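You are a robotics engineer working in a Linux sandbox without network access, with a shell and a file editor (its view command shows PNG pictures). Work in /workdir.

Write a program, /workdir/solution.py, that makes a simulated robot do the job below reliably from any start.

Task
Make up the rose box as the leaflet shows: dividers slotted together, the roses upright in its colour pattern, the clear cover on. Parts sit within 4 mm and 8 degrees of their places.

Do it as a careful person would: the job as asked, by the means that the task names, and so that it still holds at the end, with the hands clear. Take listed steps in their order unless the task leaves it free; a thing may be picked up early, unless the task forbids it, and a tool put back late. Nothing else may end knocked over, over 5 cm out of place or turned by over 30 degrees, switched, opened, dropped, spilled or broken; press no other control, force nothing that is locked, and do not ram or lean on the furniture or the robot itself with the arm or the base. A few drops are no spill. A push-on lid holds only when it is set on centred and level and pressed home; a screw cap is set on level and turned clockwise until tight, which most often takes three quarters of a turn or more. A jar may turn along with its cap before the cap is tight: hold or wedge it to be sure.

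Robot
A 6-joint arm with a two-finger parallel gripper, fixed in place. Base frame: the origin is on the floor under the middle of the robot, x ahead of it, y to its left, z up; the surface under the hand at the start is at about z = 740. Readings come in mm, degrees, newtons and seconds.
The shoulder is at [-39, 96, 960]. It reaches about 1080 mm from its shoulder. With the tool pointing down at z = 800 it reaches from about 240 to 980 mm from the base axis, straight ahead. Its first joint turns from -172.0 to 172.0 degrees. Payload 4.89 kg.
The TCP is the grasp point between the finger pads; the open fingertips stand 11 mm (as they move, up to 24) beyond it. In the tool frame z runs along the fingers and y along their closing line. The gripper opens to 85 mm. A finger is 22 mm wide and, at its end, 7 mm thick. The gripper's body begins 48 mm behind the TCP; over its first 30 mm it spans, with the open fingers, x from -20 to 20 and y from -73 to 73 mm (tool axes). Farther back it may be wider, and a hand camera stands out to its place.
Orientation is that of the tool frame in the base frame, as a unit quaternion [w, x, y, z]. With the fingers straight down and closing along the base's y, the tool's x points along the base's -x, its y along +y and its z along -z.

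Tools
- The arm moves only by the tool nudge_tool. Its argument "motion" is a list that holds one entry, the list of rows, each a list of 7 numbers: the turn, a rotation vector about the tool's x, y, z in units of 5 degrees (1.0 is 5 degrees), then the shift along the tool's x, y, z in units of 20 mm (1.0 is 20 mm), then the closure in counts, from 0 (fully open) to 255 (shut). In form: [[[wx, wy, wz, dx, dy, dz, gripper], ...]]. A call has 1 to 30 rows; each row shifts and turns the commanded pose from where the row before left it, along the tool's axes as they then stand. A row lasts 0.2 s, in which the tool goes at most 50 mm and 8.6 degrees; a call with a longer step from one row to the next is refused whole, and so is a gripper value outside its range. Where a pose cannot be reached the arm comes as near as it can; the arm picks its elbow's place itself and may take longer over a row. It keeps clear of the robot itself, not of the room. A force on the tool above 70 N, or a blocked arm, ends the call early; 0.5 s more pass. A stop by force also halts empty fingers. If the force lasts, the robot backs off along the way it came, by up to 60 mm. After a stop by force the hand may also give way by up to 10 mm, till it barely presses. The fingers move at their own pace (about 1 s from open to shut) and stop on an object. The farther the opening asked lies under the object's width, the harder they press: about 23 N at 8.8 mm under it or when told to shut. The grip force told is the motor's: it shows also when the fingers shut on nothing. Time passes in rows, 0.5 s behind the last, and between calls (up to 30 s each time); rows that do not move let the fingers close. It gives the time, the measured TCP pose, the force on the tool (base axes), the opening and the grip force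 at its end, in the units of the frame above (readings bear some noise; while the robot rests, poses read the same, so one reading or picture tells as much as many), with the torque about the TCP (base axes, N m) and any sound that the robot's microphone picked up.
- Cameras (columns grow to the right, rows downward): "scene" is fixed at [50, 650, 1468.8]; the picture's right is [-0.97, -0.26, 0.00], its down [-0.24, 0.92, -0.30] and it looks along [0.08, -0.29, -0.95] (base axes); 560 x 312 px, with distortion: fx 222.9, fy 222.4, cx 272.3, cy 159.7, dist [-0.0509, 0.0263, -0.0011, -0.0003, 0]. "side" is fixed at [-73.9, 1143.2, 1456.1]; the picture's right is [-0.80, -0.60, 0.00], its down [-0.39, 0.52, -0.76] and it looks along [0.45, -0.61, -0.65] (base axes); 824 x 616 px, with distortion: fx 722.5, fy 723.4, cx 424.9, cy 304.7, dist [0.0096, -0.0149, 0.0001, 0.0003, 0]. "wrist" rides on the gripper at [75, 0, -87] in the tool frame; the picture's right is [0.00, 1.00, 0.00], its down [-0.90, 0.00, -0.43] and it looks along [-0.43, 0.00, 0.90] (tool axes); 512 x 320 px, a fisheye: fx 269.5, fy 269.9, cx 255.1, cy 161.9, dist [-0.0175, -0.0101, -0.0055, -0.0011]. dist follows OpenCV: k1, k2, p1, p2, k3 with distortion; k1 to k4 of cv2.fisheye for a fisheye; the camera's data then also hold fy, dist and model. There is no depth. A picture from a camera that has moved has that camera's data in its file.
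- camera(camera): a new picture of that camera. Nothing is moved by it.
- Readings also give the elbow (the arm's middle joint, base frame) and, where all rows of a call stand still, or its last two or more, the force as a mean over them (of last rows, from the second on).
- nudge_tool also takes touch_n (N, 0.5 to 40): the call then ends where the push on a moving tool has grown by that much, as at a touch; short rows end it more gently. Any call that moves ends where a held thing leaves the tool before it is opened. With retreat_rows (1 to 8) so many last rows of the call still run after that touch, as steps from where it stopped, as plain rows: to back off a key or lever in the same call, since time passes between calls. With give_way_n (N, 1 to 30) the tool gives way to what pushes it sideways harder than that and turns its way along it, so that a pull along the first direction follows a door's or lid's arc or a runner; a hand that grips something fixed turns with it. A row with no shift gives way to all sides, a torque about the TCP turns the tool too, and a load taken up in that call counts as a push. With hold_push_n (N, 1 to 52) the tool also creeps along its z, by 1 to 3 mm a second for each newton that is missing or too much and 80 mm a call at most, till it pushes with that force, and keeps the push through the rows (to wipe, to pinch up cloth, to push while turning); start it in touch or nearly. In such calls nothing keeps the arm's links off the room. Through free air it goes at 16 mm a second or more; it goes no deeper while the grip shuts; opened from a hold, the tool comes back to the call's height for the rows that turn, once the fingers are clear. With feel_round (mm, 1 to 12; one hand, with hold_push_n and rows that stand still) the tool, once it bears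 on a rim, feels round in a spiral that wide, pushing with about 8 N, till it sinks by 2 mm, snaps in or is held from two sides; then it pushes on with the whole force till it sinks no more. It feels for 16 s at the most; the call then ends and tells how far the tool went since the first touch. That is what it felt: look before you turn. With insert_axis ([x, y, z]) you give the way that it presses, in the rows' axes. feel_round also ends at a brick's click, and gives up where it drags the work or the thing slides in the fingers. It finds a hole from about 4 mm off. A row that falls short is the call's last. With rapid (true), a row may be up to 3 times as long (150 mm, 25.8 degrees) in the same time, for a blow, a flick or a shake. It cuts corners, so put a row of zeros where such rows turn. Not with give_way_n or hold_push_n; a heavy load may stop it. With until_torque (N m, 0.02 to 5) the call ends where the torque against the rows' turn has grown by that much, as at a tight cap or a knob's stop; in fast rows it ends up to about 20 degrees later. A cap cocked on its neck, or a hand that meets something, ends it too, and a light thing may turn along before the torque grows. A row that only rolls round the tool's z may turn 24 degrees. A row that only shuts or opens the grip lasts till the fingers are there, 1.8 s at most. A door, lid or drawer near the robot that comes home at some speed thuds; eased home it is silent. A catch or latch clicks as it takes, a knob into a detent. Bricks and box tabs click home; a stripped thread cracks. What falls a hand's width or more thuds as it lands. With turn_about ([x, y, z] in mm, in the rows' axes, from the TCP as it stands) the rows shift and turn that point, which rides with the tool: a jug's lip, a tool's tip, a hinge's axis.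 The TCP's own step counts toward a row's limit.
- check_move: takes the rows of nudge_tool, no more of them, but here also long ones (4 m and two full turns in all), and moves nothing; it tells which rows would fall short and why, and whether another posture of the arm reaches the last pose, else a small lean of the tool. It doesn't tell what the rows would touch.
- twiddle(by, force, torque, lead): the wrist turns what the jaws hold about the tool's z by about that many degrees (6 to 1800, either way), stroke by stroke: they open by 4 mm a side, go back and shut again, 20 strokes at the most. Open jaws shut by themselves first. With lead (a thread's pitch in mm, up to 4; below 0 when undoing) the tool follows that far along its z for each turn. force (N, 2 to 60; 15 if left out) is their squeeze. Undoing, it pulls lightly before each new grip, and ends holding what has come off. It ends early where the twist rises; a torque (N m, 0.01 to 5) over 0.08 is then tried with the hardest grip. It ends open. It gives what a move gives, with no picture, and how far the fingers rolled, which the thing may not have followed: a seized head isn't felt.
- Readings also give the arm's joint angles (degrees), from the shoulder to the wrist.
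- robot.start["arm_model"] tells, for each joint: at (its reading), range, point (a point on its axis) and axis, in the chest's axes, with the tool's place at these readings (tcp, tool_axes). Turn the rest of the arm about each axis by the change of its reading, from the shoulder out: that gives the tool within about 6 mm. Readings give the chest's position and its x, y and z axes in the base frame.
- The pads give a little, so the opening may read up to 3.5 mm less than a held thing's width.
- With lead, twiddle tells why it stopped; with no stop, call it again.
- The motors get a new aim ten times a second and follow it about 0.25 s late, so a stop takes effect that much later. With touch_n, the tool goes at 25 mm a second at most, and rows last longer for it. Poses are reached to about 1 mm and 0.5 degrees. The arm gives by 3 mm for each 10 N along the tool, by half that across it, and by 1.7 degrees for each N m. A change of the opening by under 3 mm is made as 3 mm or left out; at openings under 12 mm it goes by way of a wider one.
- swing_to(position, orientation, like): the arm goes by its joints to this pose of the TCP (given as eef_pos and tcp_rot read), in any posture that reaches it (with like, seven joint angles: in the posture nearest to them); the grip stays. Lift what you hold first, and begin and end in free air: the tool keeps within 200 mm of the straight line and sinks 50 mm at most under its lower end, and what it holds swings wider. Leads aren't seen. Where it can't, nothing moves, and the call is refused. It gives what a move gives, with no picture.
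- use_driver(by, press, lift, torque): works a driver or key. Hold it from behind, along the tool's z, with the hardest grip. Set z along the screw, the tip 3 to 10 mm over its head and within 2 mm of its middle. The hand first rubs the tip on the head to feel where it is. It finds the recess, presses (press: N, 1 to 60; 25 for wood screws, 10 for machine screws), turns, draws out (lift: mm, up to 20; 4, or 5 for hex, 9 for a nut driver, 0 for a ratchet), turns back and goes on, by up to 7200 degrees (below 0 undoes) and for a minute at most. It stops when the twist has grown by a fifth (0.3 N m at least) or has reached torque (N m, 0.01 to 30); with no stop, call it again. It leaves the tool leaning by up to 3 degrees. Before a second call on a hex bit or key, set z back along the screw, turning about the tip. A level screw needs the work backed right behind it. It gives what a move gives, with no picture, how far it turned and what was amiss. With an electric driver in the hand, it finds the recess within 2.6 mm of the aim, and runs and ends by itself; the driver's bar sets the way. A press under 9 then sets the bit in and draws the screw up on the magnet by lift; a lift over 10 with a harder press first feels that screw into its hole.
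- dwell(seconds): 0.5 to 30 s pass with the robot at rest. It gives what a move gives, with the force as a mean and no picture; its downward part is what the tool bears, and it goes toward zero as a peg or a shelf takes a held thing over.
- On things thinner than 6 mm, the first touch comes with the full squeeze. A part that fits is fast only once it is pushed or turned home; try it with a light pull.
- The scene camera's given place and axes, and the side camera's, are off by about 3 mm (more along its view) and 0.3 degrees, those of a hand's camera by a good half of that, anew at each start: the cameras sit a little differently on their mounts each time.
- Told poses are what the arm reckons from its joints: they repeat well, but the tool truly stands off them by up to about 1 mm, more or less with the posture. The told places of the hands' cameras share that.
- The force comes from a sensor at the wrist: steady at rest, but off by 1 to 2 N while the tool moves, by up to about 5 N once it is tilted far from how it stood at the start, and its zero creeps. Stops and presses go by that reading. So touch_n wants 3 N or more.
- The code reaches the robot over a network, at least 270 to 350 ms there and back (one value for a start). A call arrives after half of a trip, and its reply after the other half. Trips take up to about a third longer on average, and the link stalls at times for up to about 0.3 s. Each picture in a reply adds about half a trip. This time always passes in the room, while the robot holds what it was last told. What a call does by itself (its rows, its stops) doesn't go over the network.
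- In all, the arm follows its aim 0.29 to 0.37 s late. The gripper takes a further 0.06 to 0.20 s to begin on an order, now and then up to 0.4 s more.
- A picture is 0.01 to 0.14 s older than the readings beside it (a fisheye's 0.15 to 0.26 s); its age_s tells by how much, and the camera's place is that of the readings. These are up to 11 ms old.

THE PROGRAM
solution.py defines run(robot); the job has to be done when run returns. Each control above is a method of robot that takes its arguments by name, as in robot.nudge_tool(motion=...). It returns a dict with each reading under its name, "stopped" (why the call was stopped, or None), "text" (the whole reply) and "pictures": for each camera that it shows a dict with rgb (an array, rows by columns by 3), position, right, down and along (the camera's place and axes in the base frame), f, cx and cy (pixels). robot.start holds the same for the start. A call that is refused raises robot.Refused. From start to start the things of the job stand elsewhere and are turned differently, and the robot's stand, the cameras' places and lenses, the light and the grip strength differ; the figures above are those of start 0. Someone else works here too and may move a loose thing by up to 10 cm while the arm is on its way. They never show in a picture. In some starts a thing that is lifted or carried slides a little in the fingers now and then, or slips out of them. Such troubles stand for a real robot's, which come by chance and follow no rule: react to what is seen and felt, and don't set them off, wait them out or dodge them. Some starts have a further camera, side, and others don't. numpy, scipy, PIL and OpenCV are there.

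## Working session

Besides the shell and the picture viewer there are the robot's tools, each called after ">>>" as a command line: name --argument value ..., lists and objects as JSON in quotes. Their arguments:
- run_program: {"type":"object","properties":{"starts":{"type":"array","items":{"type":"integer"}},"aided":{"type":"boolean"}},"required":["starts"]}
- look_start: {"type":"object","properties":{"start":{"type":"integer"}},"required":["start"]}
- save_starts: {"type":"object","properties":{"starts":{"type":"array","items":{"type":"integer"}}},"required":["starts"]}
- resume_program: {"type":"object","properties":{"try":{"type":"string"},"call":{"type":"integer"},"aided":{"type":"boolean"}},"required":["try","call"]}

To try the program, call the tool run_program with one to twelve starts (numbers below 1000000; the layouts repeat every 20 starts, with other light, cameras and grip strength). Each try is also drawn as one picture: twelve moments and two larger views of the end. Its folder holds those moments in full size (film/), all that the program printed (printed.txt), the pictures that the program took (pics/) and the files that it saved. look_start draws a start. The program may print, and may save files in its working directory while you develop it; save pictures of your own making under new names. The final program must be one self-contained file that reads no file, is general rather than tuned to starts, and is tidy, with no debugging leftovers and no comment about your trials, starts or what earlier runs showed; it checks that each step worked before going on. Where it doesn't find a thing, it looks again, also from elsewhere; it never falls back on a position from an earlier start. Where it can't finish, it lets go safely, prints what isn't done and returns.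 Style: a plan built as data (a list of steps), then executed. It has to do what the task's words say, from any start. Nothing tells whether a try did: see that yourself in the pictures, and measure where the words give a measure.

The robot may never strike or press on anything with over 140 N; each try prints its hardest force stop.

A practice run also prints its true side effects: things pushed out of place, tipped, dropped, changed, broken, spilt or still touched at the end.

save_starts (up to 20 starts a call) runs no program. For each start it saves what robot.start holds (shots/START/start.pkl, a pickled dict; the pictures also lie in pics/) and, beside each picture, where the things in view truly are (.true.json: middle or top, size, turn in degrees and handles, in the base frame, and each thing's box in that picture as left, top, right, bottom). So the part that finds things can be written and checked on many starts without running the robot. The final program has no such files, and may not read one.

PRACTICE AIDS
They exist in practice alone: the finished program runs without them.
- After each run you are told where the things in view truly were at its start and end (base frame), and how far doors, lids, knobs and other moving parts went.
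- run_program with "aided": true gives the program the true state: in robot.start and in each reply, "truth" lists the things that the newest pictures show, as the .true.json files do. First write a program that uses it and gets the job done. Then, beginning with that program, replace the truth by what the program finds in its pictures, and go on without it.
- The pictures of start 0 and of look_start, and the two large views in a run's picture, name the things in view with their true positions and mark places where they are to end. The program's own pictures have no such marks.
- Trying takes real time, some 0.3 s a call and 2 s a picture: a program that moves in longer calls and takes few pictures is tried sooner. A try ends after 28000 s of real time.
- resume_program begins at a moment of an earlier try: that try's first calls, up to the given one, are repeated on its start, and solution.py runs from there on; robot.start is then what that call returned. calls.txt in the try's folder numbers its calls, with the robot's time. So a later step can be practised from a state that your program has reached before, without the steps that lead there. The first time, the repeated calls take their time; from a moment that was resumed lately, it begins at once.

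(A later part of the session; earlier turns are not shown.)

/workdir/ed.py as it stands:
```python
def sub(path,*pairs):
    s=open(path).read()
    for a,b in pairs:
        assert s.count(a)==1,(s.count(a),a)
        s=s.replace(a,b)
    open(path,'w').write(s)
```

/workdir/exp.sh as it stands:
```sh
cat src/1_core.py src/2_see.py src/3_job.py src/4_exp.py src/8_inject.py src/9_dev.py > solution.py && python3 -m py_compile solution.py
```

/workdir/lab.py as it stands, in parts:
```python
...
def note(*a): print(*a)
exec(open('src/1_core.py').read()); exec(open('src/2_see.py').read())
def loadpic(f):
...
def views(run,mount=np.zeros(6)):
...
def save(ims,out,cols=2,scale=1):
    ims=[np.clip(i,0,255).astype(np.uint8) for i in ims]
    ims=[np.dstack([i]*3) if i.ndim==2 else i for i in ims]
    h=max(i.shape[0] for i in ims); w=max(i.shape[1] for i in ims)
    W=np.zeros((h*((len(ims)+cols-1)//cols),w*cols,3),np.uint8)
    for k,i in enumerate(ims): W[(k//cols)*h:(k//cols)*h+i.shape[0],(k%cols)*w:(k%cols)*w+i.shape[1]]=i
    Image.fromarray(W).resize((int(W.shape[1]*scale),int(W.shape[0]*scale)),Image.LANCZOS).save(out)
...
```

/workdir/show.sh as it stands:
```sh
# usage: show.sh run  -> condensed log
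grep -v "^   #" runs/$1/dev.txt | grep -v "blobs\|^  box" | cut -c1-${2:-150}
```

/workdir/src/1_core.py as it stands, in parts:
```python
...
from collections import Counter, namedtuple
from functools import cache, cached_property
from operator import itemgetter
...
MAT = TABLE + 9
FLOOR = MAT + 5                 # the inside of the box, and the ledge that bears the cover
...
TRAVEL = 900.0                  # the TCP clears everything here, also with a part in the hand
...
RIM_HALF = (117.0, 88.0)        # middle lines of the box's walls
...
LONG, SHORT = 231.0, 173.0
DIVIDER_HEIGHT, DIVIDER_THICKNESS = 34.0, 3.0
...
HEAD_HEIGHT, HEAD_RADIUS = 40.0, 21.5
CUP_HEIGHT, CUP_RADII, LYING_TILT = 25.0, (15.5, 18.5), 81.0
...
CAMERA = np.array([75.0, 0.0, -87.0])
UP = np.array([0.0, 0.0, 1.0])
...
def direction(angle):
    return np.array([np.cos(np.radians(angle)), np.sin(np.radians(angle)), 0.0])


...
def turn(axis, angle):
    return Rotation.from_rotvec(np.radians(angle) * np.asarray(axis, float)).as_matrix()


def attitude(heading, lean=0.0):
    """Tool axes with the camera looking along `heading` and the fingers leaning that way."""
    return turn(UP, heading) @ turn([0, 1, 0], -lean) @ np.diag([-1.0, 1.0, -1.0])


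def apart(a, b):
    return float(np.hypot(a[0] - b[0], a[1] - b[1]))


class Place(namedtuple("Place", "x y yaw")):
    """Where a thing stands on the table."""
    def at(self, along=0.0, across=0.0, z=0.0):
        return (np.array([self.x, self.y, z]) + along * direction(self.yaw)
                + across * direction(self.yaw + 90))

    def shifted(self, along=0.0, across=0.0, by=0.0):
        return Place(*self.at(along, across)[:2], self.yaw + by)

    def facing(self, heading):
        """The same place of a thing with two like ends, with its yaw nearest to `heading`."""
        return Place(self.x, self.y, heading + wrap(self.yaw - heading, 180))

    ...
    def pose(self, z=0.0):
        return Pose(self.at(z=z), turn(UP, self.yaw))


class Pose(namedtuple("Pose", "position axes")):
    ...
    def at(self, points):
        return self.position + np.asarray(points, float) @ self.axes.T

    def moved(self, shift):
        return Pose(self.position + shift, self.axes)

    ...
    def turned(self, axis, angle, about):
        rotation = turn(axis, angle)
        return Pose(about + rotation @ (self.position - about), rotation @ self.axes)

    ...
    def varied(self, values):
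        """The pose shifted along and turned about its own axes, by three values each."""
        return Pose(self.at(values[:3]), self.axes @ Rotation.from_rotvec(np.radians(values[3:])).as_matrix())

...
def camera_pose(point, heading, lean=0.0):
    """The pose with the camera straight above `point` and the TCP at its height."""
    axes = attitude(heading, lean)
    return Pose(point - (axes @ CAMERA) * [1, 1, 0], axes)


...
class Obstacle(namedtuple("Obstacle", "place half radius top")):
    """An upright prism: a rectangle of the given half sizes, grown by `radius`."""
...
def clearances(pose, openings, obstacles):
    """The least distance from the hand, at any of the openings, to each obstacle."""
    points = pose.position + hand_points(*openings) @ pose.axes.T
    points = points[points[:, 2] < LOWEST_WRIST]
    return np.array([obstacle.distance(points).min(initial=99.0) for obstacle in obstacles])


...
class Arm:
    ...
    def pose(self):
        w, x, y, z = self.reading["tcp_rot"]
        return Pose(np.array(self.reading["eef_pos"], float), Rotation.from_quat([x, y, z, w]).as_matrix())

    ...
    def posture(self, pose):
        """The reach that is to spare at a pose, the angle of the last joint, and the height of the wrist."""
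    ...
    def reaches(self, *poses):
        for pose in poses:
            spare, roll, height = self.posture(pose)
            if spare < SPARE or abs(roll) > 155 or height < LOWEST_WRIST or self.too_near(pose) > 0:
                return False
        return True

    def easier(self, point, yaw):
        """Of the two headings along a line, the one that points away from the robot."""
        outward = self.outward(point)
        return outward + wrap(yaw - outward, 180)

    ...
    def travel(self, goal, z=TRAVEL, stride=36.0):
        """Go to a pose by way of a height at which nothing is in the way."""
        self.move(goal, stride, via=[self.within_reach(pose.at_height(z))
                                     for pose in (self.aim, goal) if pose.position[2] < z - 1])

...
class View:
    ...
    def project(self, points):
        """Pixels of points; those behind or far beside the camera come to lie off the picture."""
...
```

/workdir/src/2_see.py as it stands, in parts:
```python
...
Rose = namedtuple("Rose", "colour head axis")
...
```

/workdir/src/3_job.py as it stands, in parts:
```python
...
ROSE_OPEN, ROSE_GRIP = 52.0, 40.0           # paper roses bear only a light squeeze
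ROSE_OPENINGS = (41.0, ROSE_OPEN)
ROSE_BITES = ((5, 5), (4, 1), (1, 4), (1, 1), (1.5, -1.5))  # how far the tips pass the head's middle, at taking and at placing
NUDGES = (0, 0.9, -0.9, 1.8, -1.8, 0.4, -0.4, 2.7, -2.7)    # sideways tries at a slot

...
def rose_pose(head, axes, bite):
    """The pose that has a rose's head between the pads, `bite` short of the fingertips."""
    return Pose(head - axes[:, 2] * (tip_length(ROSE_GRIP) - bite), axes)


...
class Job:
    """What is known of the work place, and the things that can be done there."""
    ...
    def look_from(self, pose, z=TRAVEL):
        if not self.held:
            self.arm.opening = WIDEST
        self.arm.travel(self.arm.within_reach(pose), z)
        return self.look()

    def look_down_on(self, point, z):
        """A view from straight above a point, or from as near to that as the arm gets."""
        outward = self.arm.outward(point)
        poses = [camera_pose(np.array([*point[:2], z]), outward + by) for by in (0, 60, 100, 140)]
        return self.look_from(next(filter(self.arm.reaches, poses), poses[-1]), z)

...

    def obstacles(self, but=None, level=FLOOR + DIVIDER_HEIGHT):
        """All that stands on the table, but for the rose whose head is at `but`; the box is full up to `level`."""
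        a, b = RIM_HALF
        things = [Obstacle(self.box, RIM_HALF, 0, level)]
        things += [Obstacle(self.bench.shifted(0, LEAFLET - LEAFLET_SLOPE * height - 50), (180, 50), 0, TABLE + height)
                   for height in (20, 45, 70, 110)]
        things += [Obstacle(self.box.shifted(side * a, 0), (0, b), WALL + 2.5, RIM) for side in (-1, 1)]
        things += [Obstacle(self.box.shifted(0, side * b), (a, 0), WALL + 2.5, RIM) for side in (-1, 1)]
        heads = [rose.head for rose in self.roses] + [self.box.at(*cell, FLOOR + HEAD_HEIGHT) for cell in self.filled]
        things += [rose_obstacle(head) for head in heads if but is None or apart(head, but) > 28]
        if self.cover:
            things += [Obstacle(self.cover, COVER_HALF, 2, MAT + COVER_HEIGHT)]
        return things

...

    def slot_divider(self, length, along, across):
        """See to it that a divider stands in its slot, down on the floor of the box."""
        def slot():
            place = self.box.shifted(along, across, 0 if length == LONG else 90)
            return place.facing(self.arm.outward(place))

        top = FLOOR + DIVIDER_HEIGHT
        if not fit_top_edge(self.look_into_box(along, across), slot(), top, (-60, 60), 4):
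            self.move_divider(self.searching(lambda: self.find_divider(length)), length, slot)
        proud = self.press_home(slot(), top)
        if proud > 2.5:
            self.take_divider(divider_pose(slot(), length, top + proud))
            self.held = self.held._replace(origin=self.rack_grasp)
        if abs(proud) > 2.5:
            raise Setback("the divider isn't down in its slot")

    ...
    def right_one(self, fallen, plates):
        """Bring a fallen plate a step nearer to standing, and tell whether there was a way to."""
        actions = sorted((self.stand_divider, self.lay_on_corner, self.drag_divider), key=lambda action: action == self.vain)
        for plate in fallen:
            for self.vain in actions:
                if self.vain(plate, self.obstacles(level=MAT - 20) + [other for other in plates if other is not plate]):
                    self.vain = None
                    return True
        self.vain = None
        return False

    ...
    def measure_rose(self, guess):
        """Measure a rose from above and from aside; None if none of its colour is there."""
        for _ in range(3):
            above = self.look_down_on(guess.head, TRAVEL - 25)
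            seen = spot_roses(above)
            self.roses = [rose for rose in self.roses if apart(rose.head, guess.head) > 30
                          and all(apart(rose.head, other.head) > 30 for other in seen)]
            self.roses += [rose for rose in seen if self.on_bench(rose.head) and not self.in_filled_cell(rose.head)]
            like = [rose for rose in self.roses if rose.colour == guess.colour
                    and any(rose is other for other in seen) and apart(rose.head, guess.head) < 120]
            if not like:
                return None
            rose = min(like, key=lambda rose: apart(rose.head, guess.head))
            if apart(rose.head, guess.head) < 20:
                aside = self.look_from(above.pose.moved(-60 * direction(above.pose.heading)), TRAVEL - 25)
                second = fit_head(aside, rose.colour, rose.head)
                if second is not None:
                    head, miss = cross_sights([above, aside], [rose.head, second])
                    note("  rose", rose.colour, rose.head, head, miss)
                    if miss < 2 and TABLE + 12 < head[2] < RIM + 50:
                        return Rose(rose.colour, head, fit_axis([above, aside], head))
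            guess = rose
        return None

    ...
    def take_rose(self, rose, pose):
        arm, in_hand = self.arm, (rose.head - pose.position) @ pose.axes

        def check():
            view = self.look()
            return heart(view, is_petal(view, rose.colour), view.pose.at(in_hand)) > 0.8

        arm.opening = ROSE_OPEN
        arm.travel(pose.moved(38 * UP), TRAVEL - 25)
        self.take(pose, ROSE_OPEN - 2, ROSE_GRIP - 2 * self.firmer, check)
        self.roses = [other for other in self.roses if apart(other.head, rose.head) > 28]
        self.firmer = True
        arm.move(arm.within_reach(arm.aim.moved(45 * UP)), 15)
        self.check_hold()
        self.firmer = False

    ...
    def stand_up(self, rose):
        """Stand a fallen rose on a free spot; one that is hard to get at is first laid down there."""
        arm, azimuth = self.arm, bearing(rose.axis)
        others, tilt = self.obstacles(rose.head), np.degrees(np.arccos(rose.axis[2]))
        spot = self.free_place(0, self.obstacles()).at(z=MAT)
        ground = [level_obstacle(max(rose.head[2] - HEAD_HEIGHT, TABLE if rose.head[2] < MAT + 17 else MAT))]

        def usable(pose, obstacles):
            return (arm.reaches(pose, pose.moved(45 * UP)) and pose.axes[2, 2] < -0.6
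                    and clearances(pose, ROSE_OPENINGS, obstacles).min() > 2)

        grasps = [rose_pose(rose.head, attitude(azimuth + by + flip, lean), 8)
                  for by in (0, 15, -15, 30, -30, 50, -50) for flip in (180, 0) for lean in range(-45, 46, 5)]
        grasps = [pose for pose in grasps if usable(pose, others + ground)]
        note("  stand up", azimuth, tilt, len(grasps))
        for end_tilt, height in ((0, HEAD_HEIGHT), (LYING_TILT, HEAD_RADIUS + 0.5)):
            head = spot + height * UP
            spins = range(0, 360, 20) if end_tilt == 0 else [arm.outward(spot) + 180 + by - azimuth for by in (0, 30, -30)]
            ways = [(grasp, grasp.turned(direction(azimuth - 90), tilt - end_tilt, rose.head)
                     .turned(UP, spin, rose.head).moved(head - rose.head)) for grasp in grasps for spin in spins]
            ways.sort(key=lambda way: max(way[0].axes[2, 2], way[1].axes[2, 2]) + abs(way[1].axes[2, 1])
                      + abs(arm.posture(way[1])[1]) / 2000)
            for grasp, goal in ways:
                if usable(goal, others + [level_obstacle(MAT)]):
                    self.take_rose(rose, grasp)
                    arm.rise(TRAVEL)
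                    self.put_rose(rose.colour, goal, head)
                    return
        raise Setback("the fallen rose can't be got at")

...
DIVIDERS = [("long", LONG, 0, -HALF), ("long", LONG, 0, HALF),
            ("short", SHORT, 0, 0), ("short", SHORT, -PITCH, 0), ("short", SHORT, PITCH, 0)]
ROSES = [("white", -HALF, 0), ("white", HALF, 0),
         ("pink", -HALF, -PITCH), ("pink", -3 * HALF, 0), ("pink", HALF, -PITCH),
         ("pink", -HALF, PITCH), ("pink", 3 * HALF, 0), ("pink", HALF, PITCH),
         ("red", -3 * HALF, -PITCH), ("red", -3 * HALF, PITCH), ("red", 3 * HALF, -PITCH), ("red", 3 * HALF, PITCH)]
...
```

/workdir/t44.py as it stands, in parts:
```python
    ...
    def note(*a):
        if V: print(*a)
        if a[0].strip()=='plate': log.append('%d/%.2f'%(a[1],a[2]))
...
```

View /workdir/o.png

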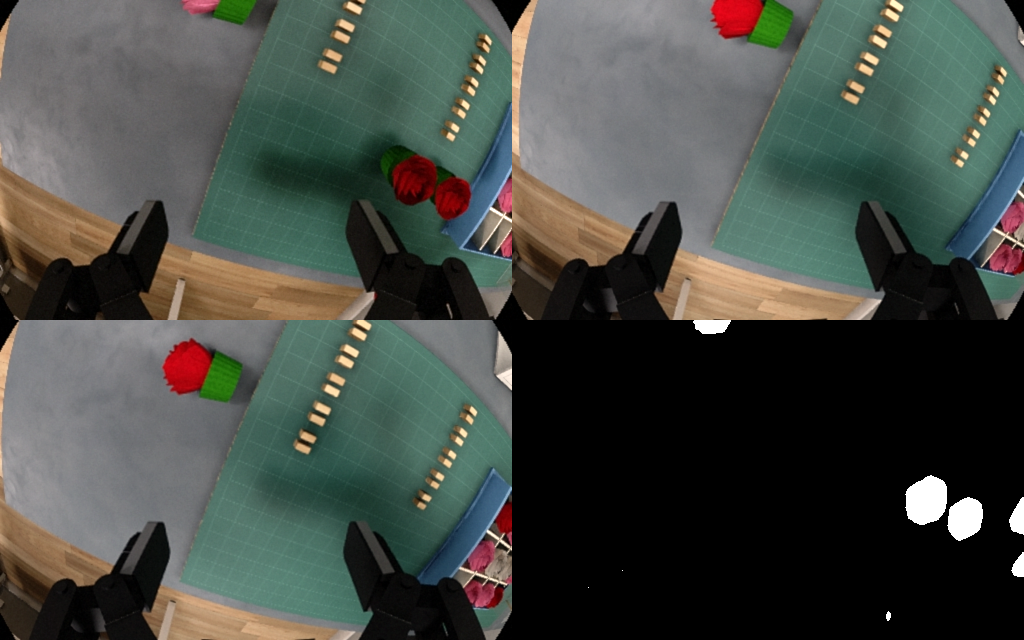

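```bash
cd /workdir && for r in 030_start230 030_start223; do sh show.sh $r 170 | grep -A60 "INJECT cover" | grep -v "^STEP" | head -24; echo; done; sh show.sh 030_start225 170 | grep -A14 "INJECT rose"; ls runs/030_start230/film | tail -3
```

```text
INJECT cover 10 13
SETBACK stopped in row 1: the held thing left the tool
survey () P(861.9,-2.6,138.00) 5 ((r [675.  56.]) (p [716.  98.]) (r [760. 141.]) (p [805.  98.]) (p [841. -32.]))
   cover match 0.67
   cover fit [-0.03 -0.    0.74  0.92  0.01 -0.14] [32 23 33 29  6  0  3  6]
cover P(843.9,-32.6,141.00) (P(848.3,-16.9,136.62) 847.98 [13.4  -0.09])
  in cell (-29.00 0) (white [ 0.78 -0.55])
  in cell (29.00 0) (white [-2.26  1.1 ])
  in cell (-29.00 -58.00) (pink [0.43 0.75])
  in cell (-87.00 0) (pink [-0.55  0.02])
  in cell (29.00 -58.00) (pink [-5.89  5.14])
  rose pink [797.68  89.25 789.  ] [797.55  89.42 795.23] 0.21
  grip 0 (1 1) 0.22 75.22
  hover (0.19 0.04)
  put [-0.04  0.05 -0.19] 40.30
  in cell (29.00 -58.00) (pink [ 1.29 -0.84])
  in cell (-29.00 58.00) (pink [ 2.34 -3.43])
  grip 8 (1 1) -89.75 -89.75
  hover (0.62 0.00)
INJECT rose 7 11
  put [-0.39  0.17  4.52] 40.30
  in cell (-29.00 58.00) (pink [-0.88  0.15])
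  in cell (87.00 0) (pink [ 0.18 -0.18])
  in cell (29.00 58.00) (pink [ 3.89 -0.17])

INJECT cover 8 11
SETBACK stopped in row 1: the held thing left the tool
survey (P(187.7,543.8,90.00) P(189.1,726.9,90.00) P(188.4,363.7,90.00)) P(438.3,288.0,78.00) 7 ((p [365. 457.]) (w [427. 459.]) (r [363. 517.]) (p [424. 515.]) (p [482. 4
   cover match 0.86
   cover fit [-0.09  0.27  0.09 -0.51 -0.55  0.22] [23 29 33 30  5  2 14  5]
cover P(435.3,273.0,75.00) (P(427.7,276.3,78.71) 849.12 [  2.03 -14.33])
  in cell (-29.00 0) (white [ 2.33 -0.4 ])
  in cell (29.00 0) (white [0.32 0.11])
  in cell (-29.00 -58.00) (pink [1.16 1.4 ])
  in cell (-87.00 0) (pink [ 0.76 -0.46])
  in cell (29.00 -58.00) (pink [0.3  0.77])
  in cell (-29.00 58.00) (pink [ 3.35 -2.58])
  grip 8 (1 1) -225.00 -225.00
  hover (0.09 0.10)
  put [-0.33 -0.36 -0.28] 39.60
  in cell (-29.00 58.00) (pink [ 0.13 -0.44])
  in cell (87.00 0) (pink [-0.71 -0.38])
  in cell (29.00 58.00) (pink [ 0.7  -0.67])
  in cell (-87.00 -58.00) (red [ 1.7  -0.32])
  in cell (-87.00 58.00) (red [ 0.68 -5.55])
SETBACK there is no way to grip the rose
survey (P(188.9,363.5,90.47) P(189.1,545.4,90.00) P(188.7,725.8,90.00)) P(435.0,111.1,60.00) 12 ((p [365. 397.]) (p [365. 457.]) (w [428. 401.]) (w [427. 459.]) (r [363. 
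   cover match 0.85
   cover fit [-0.15 -0.03  0.51 -0.12  0.28  0.02] [31 30 34 34  1  1  2  1]

INJECT rose 8 13
SETBACK stopped in row 1: the held thing left the tool
STEP set a white rose (white -29.00 0)
  in cell (-29.00 0) None
survey () P(558.9,-823.5,93.00) 12 ((w [ 609. -449.]) (p [ 527. -465.]) (p [ 574. -147.]) (w [ 636. -147.]) (r [ 511. -271.]) (r [ 636. -333.]) (r [ 574. -344.]) (r [ 507
  rose white [ 608.97 -448.43  789.  ] [ 608.79 -448.63  791.59] 0.25
  free (145.00 P(709.9,-269.5,255.08))
  stand up -90.00 90.00 0
SETBACK the fallen rose can't be got at
STEP set a white rose (white -29.00 0)
  in cell (-29.00 0) None
survey () P(559.0,-823.2,93.00) 12 ((w [ 609. -449.]) (p [ 527. -465.]) (p [ 574. -147.]) (w [ 636. -147.]) (r [ 511. -271.]) (r [ 636. -333.]) (r [ 574. -344.]) (r [ 508
  rose white [ 608.63 -448.68  789.  ] [ 608.67 -448.63  791.9 ] 0.03
  free (145.00 P(710.0,-269.2,255.06))
  stand up -90.00 90.00 0
09_1175s.png
10_1374s.png
11_1652s.png
```

```bash
cd /workdir && cat > t50.py <<'E'
# crops of the best view of a box cell / point: run:from_call:x,y,z
from lab import *
ims=[]
for a in sys.argv[1:]:
    r,n,xyz=a.split(':'); p=np.array(eval(xyz),float); vs=[v for v in views(r) if int(n)<v.log['n']]
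    seen=[]
    for v in sorted(vs,key=lambda v:np.linalg.norm(v.project(p)-[256,100])+np.linalg.norm(v.position-p)):
        if any(np.linalg.norm(v.position-s)<30 for s in seen): continue
        seen.append(v.position)
        im=np.ascontiguousarray(np.clip(v.rgb*1.3,0,255).astype(np.uint8)); cv2.circle(im,tuple(int(x) for x in v.project(p)),3,(0,255,255),-1); ims.append(im)
        if len(seen)==2: break
save(ims,'o.png')
E
for r in 030_start230 030_start223 030_start225; do grep -B3 -m1 "SETBACK there is no\|SETBACK the fallen" runs/$r/dev.txt | cut -c1-100; done; python3 t50.py 030_start230:880:675,55,794 030_start223:830:364,339,794 030_start225:300:609,-448,792
```

```text
   #761 t 1368.60 [815.4, -64.2, 874.6] F [0.0, 0.4, 0.3] M [-0.04, 0.01, -0.04] w 85.10 0.10   
   #762 picture wrist
  rose red [800.35 -61.83 789.  ] [800.22 -61.95 795.56] 0.11
SETBACK there is no way to grip the rose
  in cell (-87.00 58.00) (red [ 0.68 -5.55])
   #717 t 1179.30 [420.0, 393.9, 874.3] F [0.5, -0.4, -0.2] M [0.04, 0.08, -0.01] w 85.20 0.20   
   #718 picture wrist
SETBACK there is no way to grip the rose
  rose white [ 608.97 -448.43  789.  ] [ 608.79 -448.63  791.59] 0.25
  free (145.00 P(709.9,-269.5,255.08))
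  stand up -90.00 90.00 0
SETBACK the fallen rose can't be got at
```

View /workdir/o.png

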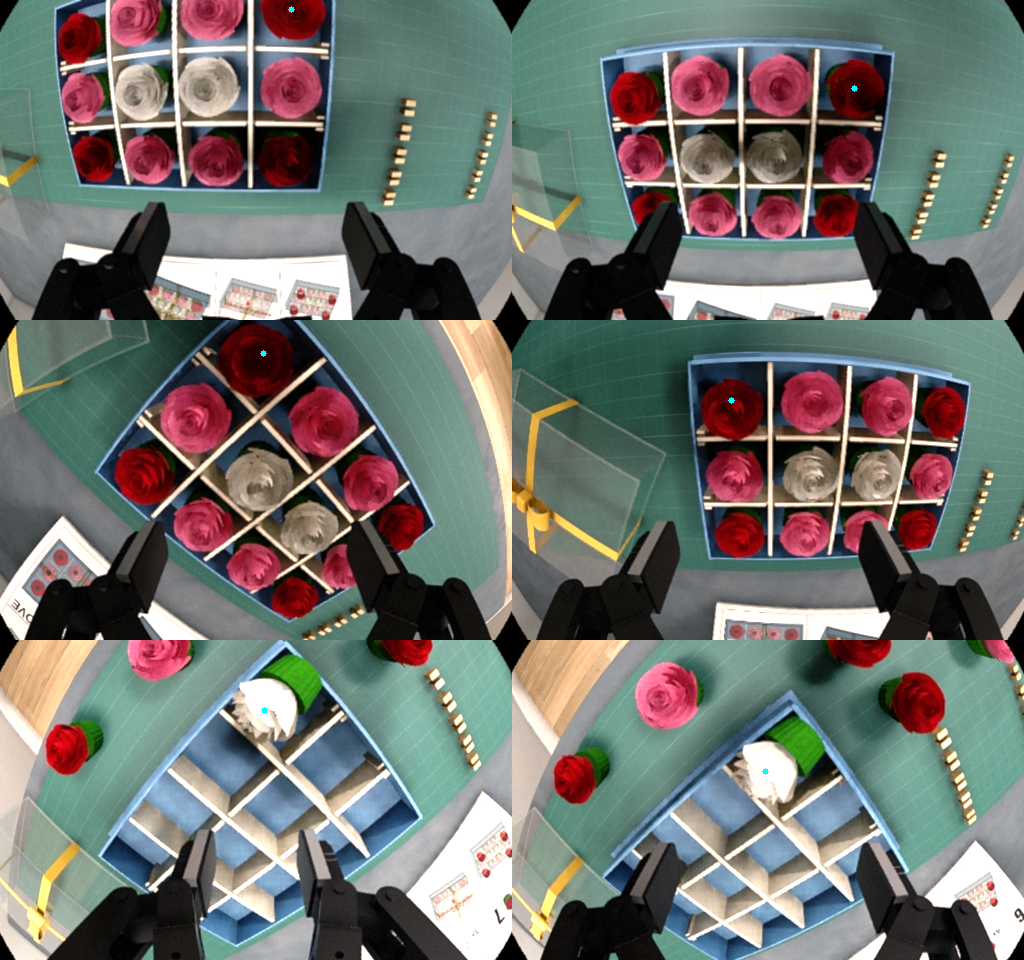

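```bash
cd /workdir && cat t43.py; cat f43.sh; ls shots | tr '\n' ' '; grep -h "^  box" runs/030_start230/dev.txt | tail -1;  grep -h "^  box" runs/030_start223/dev.txt | tail -1; grep -h "^  box" runs/030_start225/dev.txt | tail -1; sh show.sh 030_start230 | grep "in cell" | tail -9; cat runs/025*/dev.txt runs/030*/dev.txt | grep "^  grip" | awk '{print $2,$3,$4}' | sort | uniq -c
```

```text
# dry-run of the righting logic on a recorded round of views: t43.py run round
from t42 import *
class Stop(Exception): pass
def rounds(r):
    vs=views(r); txt=open(f'runs/{r}/dev.txt').read()
    out=[]; N=16 if r<'028' else 20
    for m in re.finditer(r'#(\d+) picture wrist\n(?:   (?:plate|notch|cands).*\n)+plates',txt):
        k=int(m.group(1)); box=Place(*map(float,re.findall(r'box P\((.*?)\)',txt[:m.start()])[-1].split(',')))
        prev=[v for v in vs if v.log['n']<=k]; out.append((box,prev[-N:],prev[-N-5:-N]))
    return out
for arg in sys.argv[1:]:
    r,i=arg.split(':'); box,use,sv=rounds(r)[int(i)]
    class R: start=st; Refused=Exception
    j=Job(R); j.box=j.bench=box; j.views=sv
    seen=[(apart(rose.head,view.position),rose) for view in sv for rose in spot_roses(view) if j.on_bench(rose.head)]
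    for _,rose in sorted(seen,key=lambda e:e[0]):
        if all(apart(rose.head,o.head)>32 for o in j.roses): j.roses.append(rose)
    j.cover=search_cover(sv,box,650)
    it=iter(use+use[:20-len(use)]); j.survey=lambda:None; j.look_from=lambda *a:next(it)
    keep=globals().setdefault("NOTE",note)
    import lab,t42; lab.note=t42.note=lambda *a: a[0].strip() in('plate','notch','free') or keep(*a)
    P=j.find_plates(); F=sorted((p for p in P if not j.stands_well(p)),key=lambda p:p.pose.axes[2,2])
    print(arg,len(P),[(p.length,box.local(p.pose.position),round(p.pose.position[2]),p.pose.axes[2]) for p in F])
    def stop(*a,**k): print('   go',j.vain.__name__,box.local(a[0].position),'slant %.0f'%np.degrees(np.arccos(-a[0].axes[2,2]))); raise Stop
    j.arm.travel=stop
    try: F and (j.right_one(F,P) or print('   no way'))
    except Stop: pass
    except Setback as e: print('   ',e)
sed 's/np.float64//g; s/array//g; s/\(\.[0-9][0-9]\)[0-9]*/\1/g' | grep -v notch | cut -c1-170
0 1 10 11 12 13 14 15 16 17 18 19 2 3 4 5 6 7 8 9   box P(776.8,35.3,135.28)
  box P(422.2,425.1,90.03)
  box P(674.8,-524.6,90.06)
  in cell (29.00 0) (white [-2.12  0.93])
  in cell (-29.00 -58.00) (pink [0.36 0.76])
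  in cell (-87.00 0) (pink [-0.58  0.15])
  in cell (29.00 -58.00) (pink [ 1.05 -1.18])
  in cell (-29.00 58.00) (pink [-0.67  0.36])
  in cell (87.00 0) (pink [ 0.18 -0.18])
  in cell (29.00 58.00) (pink [ 0.93 -0.76])
  in cell (-87.00 -58.00) (red [-0.81  0.17])
  in cell (-87.00 58.00) (red [ 2.02 -5.  ])
      1 0 (1 1)
     64 0 (1.50 -1.50)
    149 0 (4 1)
      6 8 (1 1)
```

```bash
cd /workdir && cat t42.py | head -20; cat > t51.py <<'E'
from t42 import *
class R: start=st; Refused=Exception
j=Job(R); j.box=j.bench=Place(500,425,90)
cells=[(u,v) for _,u,v in ROSES]
for cell in [(-87,58),(-29,58),(-29,0)]:
  j.filled=set(cells)-{cell}
  for off in [(0,0),(2,-5),(6,-6),(-6,6),(6,6),(0,-6),(0,6),(6,0)]:
    head=j.box.at(*np.add(cell,off),FLOOR+HEAD_HEIGHT); obs=j.obstacles(head); out=[]
    for opening,sides,bite in ((52,(0,),1),(52,(0,-3,3,-6,6),1),(48,(0,),1),(48,(0,-3,3,-6,6),1),(48,(0,-3,3,-6,6),0)):
        best=max((clearances(rose_pose(head,attitude(by,0),bite).varied([s,0,0,0,0,0]),(41,opening),obs).min(),by,s) for by in range(0,180,15) for s in sides)
        out.append('%5.1f/%3d/%2d'%best)
    print(cell,off,*out)
E
python3 t51.py
```

```text
from lab import *
import re,time
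exec(open('src/3_job.py').read())
st=pickle.load(open('shots/0/start.pkl','rb'))
def mk(r):
    vs=views(r); txt=open(f'runs/{r}/dev.txt').read()
    box=Place(*map(float,re.findall(r'box P\((.*?)\)',txt)[-1].split(',')))
    k=int(re.findall(r'#(\d+) picture wrist\nsurvey',txt)[-1])
    use=[v for v in vs if v.log['n']>k]; sv=[v for v in vs if v.log['n']<=k][-5:]
    class R: start=st; Refused=Exception
    j=Job(R); j.box=j.bench=box; j.views=sv
    seen=[(apart(rose.head,view.position),rose) for view in sv for rose in spot_roses(view) if j.on_bench(rose.head)]
    for _,rose in sorted(seen,key=lambda e:e[0]):
        if all(apart(rose.head,o.head)>32 for o in j.roses): j.roses.append(rose)
    j.cover=search_cover(sv,box,650)
    return j,use,sv,vs[-1].log['truth']
if __name__=='__main__':
  for r in sys.argv[1:]:
    j,use,sv,T=mk(r); t0=time.time()
    P=spot_plates(sv+use,j.box,j.generator); t1=time.time()
(-87, 58) (0, 0)   1.1/150/ 0   1.8/ 45/-6   1.1/165/ 0   1.8/ 45/-6   2.1/165/ 6
(-87, 58) (2, -5)   1.1/150/ 0   1.1/165/ 6   1.1/150/ 0   1.1/165/ 6   2.1/165/ 6
(-87, 58) (6, -6)   2.9/135/ 0   2.9/135/ 0   2.2/135/ 0   2.2/135/ 0   3.2/135/ 0
(-87, 58) (-6, 6)   1.1/165/ 0   1.1/165/ 6   1.1/165/ 0   1.1/165/ 6   2.1/165/ 6
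(-87, 58) (6, 6)   1.1/120/ 0   1.1/135/ 6   1.1/120/ 0   1.1/135/ 6   2.1/135/ 6
(-87, 58) (0, -6)   1.1/150/ 0   1.1/165/ 6   1.1/165/ 0   1.1/165/ 6   2.1/165/ 6
(-87, 58) (0, 6)   1.1/165/ 0   1.1/165/ 6   1.1/165/ 0   1.1/165/ 6   2.1/165/ 6
(-87, 58) (6, 0)   1.1/135/ 0   1.1/150/ 6   1.1/135/ 0   1.1/150/ 6   2.1/150/ 6
(-29, 58) (0, 0)   1.8/  0/ 0   1.8/135/ 6   3.8/  0/ 0   3.8/  0/ 0   3.8/  0/ 0
(-29, 58) (2, -5)   2.6/135/ 0   2.6/135/ 0   3.0/150/ 0   3.0/150/ 0   3.0/150/ 0
(-29, 58) (6, -6)   2.9/135/ 0   3.8/150/ 6   2.2/135/ 0   5.1/150/ 6   5.6/150/ 6
(-29, 58) (-6, 6)   1.1/135/ 0   1.1/150/-3   1.1/135/ 0   1.1/150/-3   2.1/150/-3
(-29, 58) (6, 6)   1.1/120/ 0   1.1/135/ 6   1.1/120/ 0   1.1/135/ 6   2.1/135/ 6
(-29, 58) (0, -6)   2.9/135/ 0   2.9/135/ 0   3.6/  0/ 0   3.8/  0/ 6   3.8/  0/ 6
(-29, 58) (0, 6)   1.6/  0/ 0   1.8/  0/-6   3.6/  0/ 0   3.8/  0/-6   3.8/  0/-6
(-29, 58) (6, 0)   1.1/135/ 0   1.8/135/ 6   1.1/135/ 0   2.2/150/ 6   2.2/150/ 6
(-29, 0) (0, 0)   5.1/135/ 0   5.1/135/ 3   5.1/135/ 0   5.1/135/ 3   6.1/135/ 0
(-29, 0) (2, -5)   5.1/135/ 0   5.1/135/ 0   5.1/135/ 0   5.1/135/ 0   6.1/135/-3
(-29, 0) (6, -6)   5.1/135/ 0   5.1/135/ 0   5.1/135/ 0   5.1/150/ 6   6.1/135/ 0
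(-29, 0) (-6, 6)   5.1/135/ 0   5.1/135/ 0   5.1/135/ 0   5.1/150/-6   6.1/135/ 0
(-29, 0) (6, 6)   5.1/ 45/ 0   5.1/135/ 6   5.1/ 45/ 0   5.1/135/ 6   6.1/135/ 6
(-29, 0) (0, -6)   3.4/135/ 0   5.1/135/-3   3.7/ 45/ 0   5.1/135/-3   6.1/135/-3
(-29, 0) (0, 6)   3.4/135/ 0   5.1/135/ 6   3.7/ 45/ 0   5.1/135/ 6   6.1/135/ 6
(-29, 0) (6, 0)   3.4/ 45/ 0   5.1/135/ 6   3.7/135/ 0   5.1/135/ 6   6.1/135/ 6
```

```bash
cd /workdir && python3 - <<'E'
from ed import sub
sub('src/3_job.py',
('''ROSE_BITES = ((5, 5), (4, 1), (1, 4), (1, 1), (1.5, -1.5))  # how far the tips pass the head's middle, at taking and at placing
''','''# How far the fingertips pass the middle of a rose's head, at taking and at placing.
ROSE_BITES = ((5, 5), (4, 1), (1, 4), (1, 1), (1.5, -1.5), (0, 0))
'''),
('''        """A view from straight above a point, or from as near to that as the arm gets."""
        outward = self.arm.outward(point)
        poses = [camera_pose(np.array([*point[:2], z]), outward + by) for by in (0, 60, 100, 140)]
''','''        """A view from straight above a point; for a far one the hand turns aside and slants outward."""
        outward = self.arm.outward(point)
        poses = [camera_pose(np.array([*point[:2], z]), outward + by) for by in (0, 60, 100)]
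        poses += [poses[2].turned(direction(outward - 90), slant, poses[2].at(CAMERA)) for slant in (10, 20, 30)]
'''),
('''    def obstacles(self, but=None, level=FLOOR + DIVIDER_HEIGHT):
        """All that stands on the table, but for the rose whose head is at `but`; the box is full up to `level`."""
        a, b = RIM_HALF
        things = [Obstacle(self.box, RIM_HALF, 0, level)]
''','''    def obstacles(self, but=None, divided=True):
        """All that stands on the table, but for the rose whose head is at `but`."""
        a, b = RIM_HALF
        things = []
        if divided:
            things += [Obstacle(self.box, RIM_HALF, 0, FLOOR)]
            things += [Obstacle(self.slot(*slot), (slot[0] / 2, 0), DIVIDER_THICKNESS, FLOOR + DIVIDER_HEIGHT)
                       for _, *slot in DIVIDERS]
'''),
('self.obstacles(level=MAT - 20)','self.obstacles(divided=False)'),
('''    def slot_divider(self, length, along, across):
        """See to it that a divider stands in its slot, down on the floor of the box."""
        def slot():
            place = self.box.shifted(along, across, 0 if length == LONG else 90)
            return place.facing(self.arm.outward(place))

        top = FLOOR + DIVIDER_HEIGHT
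''','''    def slot(self, length, along, across):
        place = self.box.shifted(along, across, 0 if length == LONG else 90)
        return place.facing(self.arm.outward(place))

    def slot_divider(self, length, along, across):
        """See to it that a divider stands in its slot, down on the floor of the box."""
        slot, top = partial(self.slot, length, along, across), FLOOR + DIVIDER_HEIGHT
'''),
('''        arm.opening = ROSE_OPEN
        arm.travel(pose.moved(38 * UP), TRAVEL - 25)
''','''        arm.opening = ROSE_OPEN
        arm.travel(pose.moved(38 * (UP - pose.axes[2, 1] * pose.axes[:, 1])), TRAVEL - 25)
'''),
('''        grasps = [rose_pose(rose.head, attitude(azimuth + by + flip, lean), 8)
                  for by in (0, 15, -15, 30, -30, 50, -50) for flip in (180, 0) for lean in range(-45, 46, 5)]
        grasps = [pose for pose in grasps if usable(pose, others + ground)]
        note("  stand up", azimuth, tilt, len(grasps))
        for end_tilt, height in ((0, HEAD_HEIGHT), (LYING_TILT, HEAD_RADIUS + 0.5)):
''','''        for bite, roll in ((8, 0), (4, 0), (4, 15), (1, 0), (1, 15), (1, 30), (-1.5, 0), (-1.5, 15)):
            grasps = [rose_pose(rose.head, turn(direction(azimuth), angle) @ attitude(azimuth + by + flip, lean), bite)
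                      for angle in {roll, -roll} for by in (0, 15, -15, 30, -30, 50, -50) for flip in (180, 0)
                      for lean in range(-45, 46, 5)]
            grasps = [pose for pose in grasps if usable(pose, others + ground)]
            if grasps:
                break
        note("  stand up", azimuth, tilt, bite, roll, len(grasps))
        for end_tilt, height in ((0, HEAD_HEIGHT), (LYING_TILT, HEAD_RADIUS + 0.5)):
'''))
sub('src/1_core.py',('from functools import cache, cached_property','from functools import cache, cached_property, partial'))
E
cat > t52.py <<'E'
from t42 import *
class R: start=st; Refused=Exception
class Stop(Exception): pass
def case(run,box,head,axis,filled=()):
    j=Job(R); j.box=j.bench=box; j.views=views(run)[5:10]; j.filled=set(filled)
    j.take_rose=lambda rose,pose: print('   grasp',pose.position,pose.axes[:,2],pose.axes[:,1])
    j.arm.rise=lambda z:None
    j.put_rose=lambda c,pose,head: print('   goal',head,pose.axes[:,2],pose.axes[:,1])
    j.look_from=lambda pose,z: print('   look',j.arm.reaches(pose),pose.position,pose.axes[:,2],j.arm.reaches(pose.moved(-60*direction(pose.heading))))
    j.look_down_on(head,TRAVEL-25); t=time.time()
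    try: j.stand_up(Rose('pink',np.array(head,float),np.array(axis,float)))
    except Setback as e: print('  ',e)
    print('   %.1fs'%(time.time()-t))
ax=lambda az,t: direction(az)*np.sin(np.radians(t))+UP*np.cos(np.radians(t))
for az in (87,0,-45,143,-127): case('030_start229',Place(525,425,90),[558,892,761.5],ax(az,81))
case('030_start225',Place(674.8,-524.6,90.06),[608.8,-448.6,791.6],ax(-90,90))
case('030_start225',Place(674.8,-524.6,90.06),[608.8,-448.6,786],ax(-90,60))
E
python3 t52.py | grep -v free
```

```text
   look False [509.2  956.12 880.14] [ 0.24  0.44 -0.87] False
  stand up 87.0 81.0 8 0 24
   grasp [557.62 884.66 774.22] [ 0.03  0.5  -0.87] [ 1.   -0.05  0.  ]
   goal [400. 610. 771.] [-0.24 -0.44 -0.87] [-0.87  0.49  0.  ]
   0.3s
   look False [509.2  956.12 880.14] [ 0.24  0.44 -0.87] False
  stand up 0.0 81.0 8 0 7
   grasp [553.28 886.37 774.22] [ 0.32  0.38 -0.87] [-0.77  0.64  0.  ]
   goal [400. 610. 771.] [ 0.39 -0.32 -0.87] [0.63 0.78 0.  ]
   0.2s
   look False [509.2  956.12 880.14] [ 0.24  0.44 -0.87] False
  stand up -45.0 81.0 8 0 12
   grasp [560.69 881.96 771.89] [-0.18  0.68 -0.71] [-0.97 -0.26  0.  ]
   goal [400. 610. 789.] [ 0.4  -0.57 -0.72] [-0.87  0.   -0.49]
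   0.2s
   look False [509.2  956.12 880.14] [ 0.24  0.44 -0.87] False
  stand up 143.0 81.0 8 0 6
   grasp [558.44 883.58 773.54] [-0.03  0.57 -0.82] [1.   0.05 0.  ]
   goal [400. 610. 771.] [-0.43 -0.38 -0.82] [-0.65  0.76  0.  ]
   0.2s
   look False [509.2  956.12 880.14] [ 0.24  0.44 -0.87] False
  stand up -127.00000000000001 81.0 8 0 28
   grasp [552.32 884.46 772.76] [ 0.39  0.51 -0.77] [-0.8  0.6  0. ]
   goal [400. 610. 789.] [-0.39 -0.52 -0.75] [-0.8  0.6 -0. ]
   0.3s
   look True [ 666.86 -496.08  875.  ] [ 0.  0. -1.] True
  stand up -90.0 90.0 1 15 5
   grasp [ 612.99 -447.38  812.85] [-0.19 -0.06 -0.98] [ 0.62  0.77 -0.17]
   goal [ 554.8 -294.6  771. ] [-0.21  0.2  -0.96] [ 0.72 -0.63 -0.28]
   3.3s
   look True [ 666.86 -496.08  875.  ] [ 0.  0. -1.] True
  stand up -90.0 59.99999999999999 -1.5 15 0
   the fallen rose can't be got at
   5.8s
```

```bash
cd /workdir && python3 - <<'E'
from t42 import *
class R: start=st; Refused=Exception
j=Job(R); a=j.arm; print(a.base,a.stretch,a.hand_length,a.wrist_length,a.side_offset)
p=np.array([558,892,875.]); o=a.outward(p); print(apart(p,a.base))
for by in (0,60,100,120,140,180,-60,-100,-120):
    P=camera_pose(p,o+by); row=[]
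    for s in (0,10,20,30,40):
        Q=P.turned(direction(o-90),s,P.at(CAMERA)); row.append('%4.0f'%a.posture(Q)[0])
    print(by,*row)
E
```

```text
[ 60.3  -0.1 960.2] 817.0547175521735 242.0712 100.02281000000002 134.02449
1021.5418248902
0 -184 -156 -129 -105  -82
60 -148 -120  -95  -72  -53
100  -99  -70  -46  -26  -13
120  -74  -45  -21   -3    8
140  -53  -24   -0   16   25
180  -35   -5   18   34   40
-60 -148 -120  -94  -72  -53
-100  -99  -70  -45  -26  -12
-120  -74  -45  -21   -3    8
```

```bash
cd /workdir && python3 - <<'E'
from ed import sub
sub('src/3_job.py',
('''for by in (0, 60, 100)]
        poses += [poses[2].turned(direction(outward - 90), slant, poses[2].at(CAMERA)) for slant in (10, 20, 30)]
        return self.look_from(next(filter(self.arm.reaches, poses), poses[-1]), z)
''','''for by in (0, 60, 100, 140)]
        slanted = [poses[-1].turned(direction(outward - 90), slant, poses[-1].at(CAMERA)) for slant in (10, 20, 30)]
        return self.look_from(self.arm.first_in_reach(poses + slanted), z)
'''),
('''                aside = self.look_from(above.pose.moved(-60 * direction(above.pose.heading)), TRAVEL - 25)
''','''                poses = [above.pose.moved(60 * direction(above.pose.heading + by)) for by in (180, -90, 90)]
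                aside = self.look_from(self.arm.first_in_reach(poses), TRAVEL - 25)
'''))
sub('src/1_core.py',('''    def easier(self, point, yaw):''','''    def first_in_reach(self, poses):
        return next(filter(self.reaches, poses), poses[-1])

    def easier(self, point, yaw):'''))
E
python3 t52.py | grep look | uniq; cat > src/4_exp.py <<'E'

INJECT={'rose':(0.45,7,21,6),'cover':(0.7,6,26,1)}; SEED=4
E
sh exp.sh
```

```text
   look True [512.85 910.02 857.93] [ 0.24  0.44 -0.87] False
   look True [ 666.86 -496.08  875.  ] [ 0.  0. -1.] True
```

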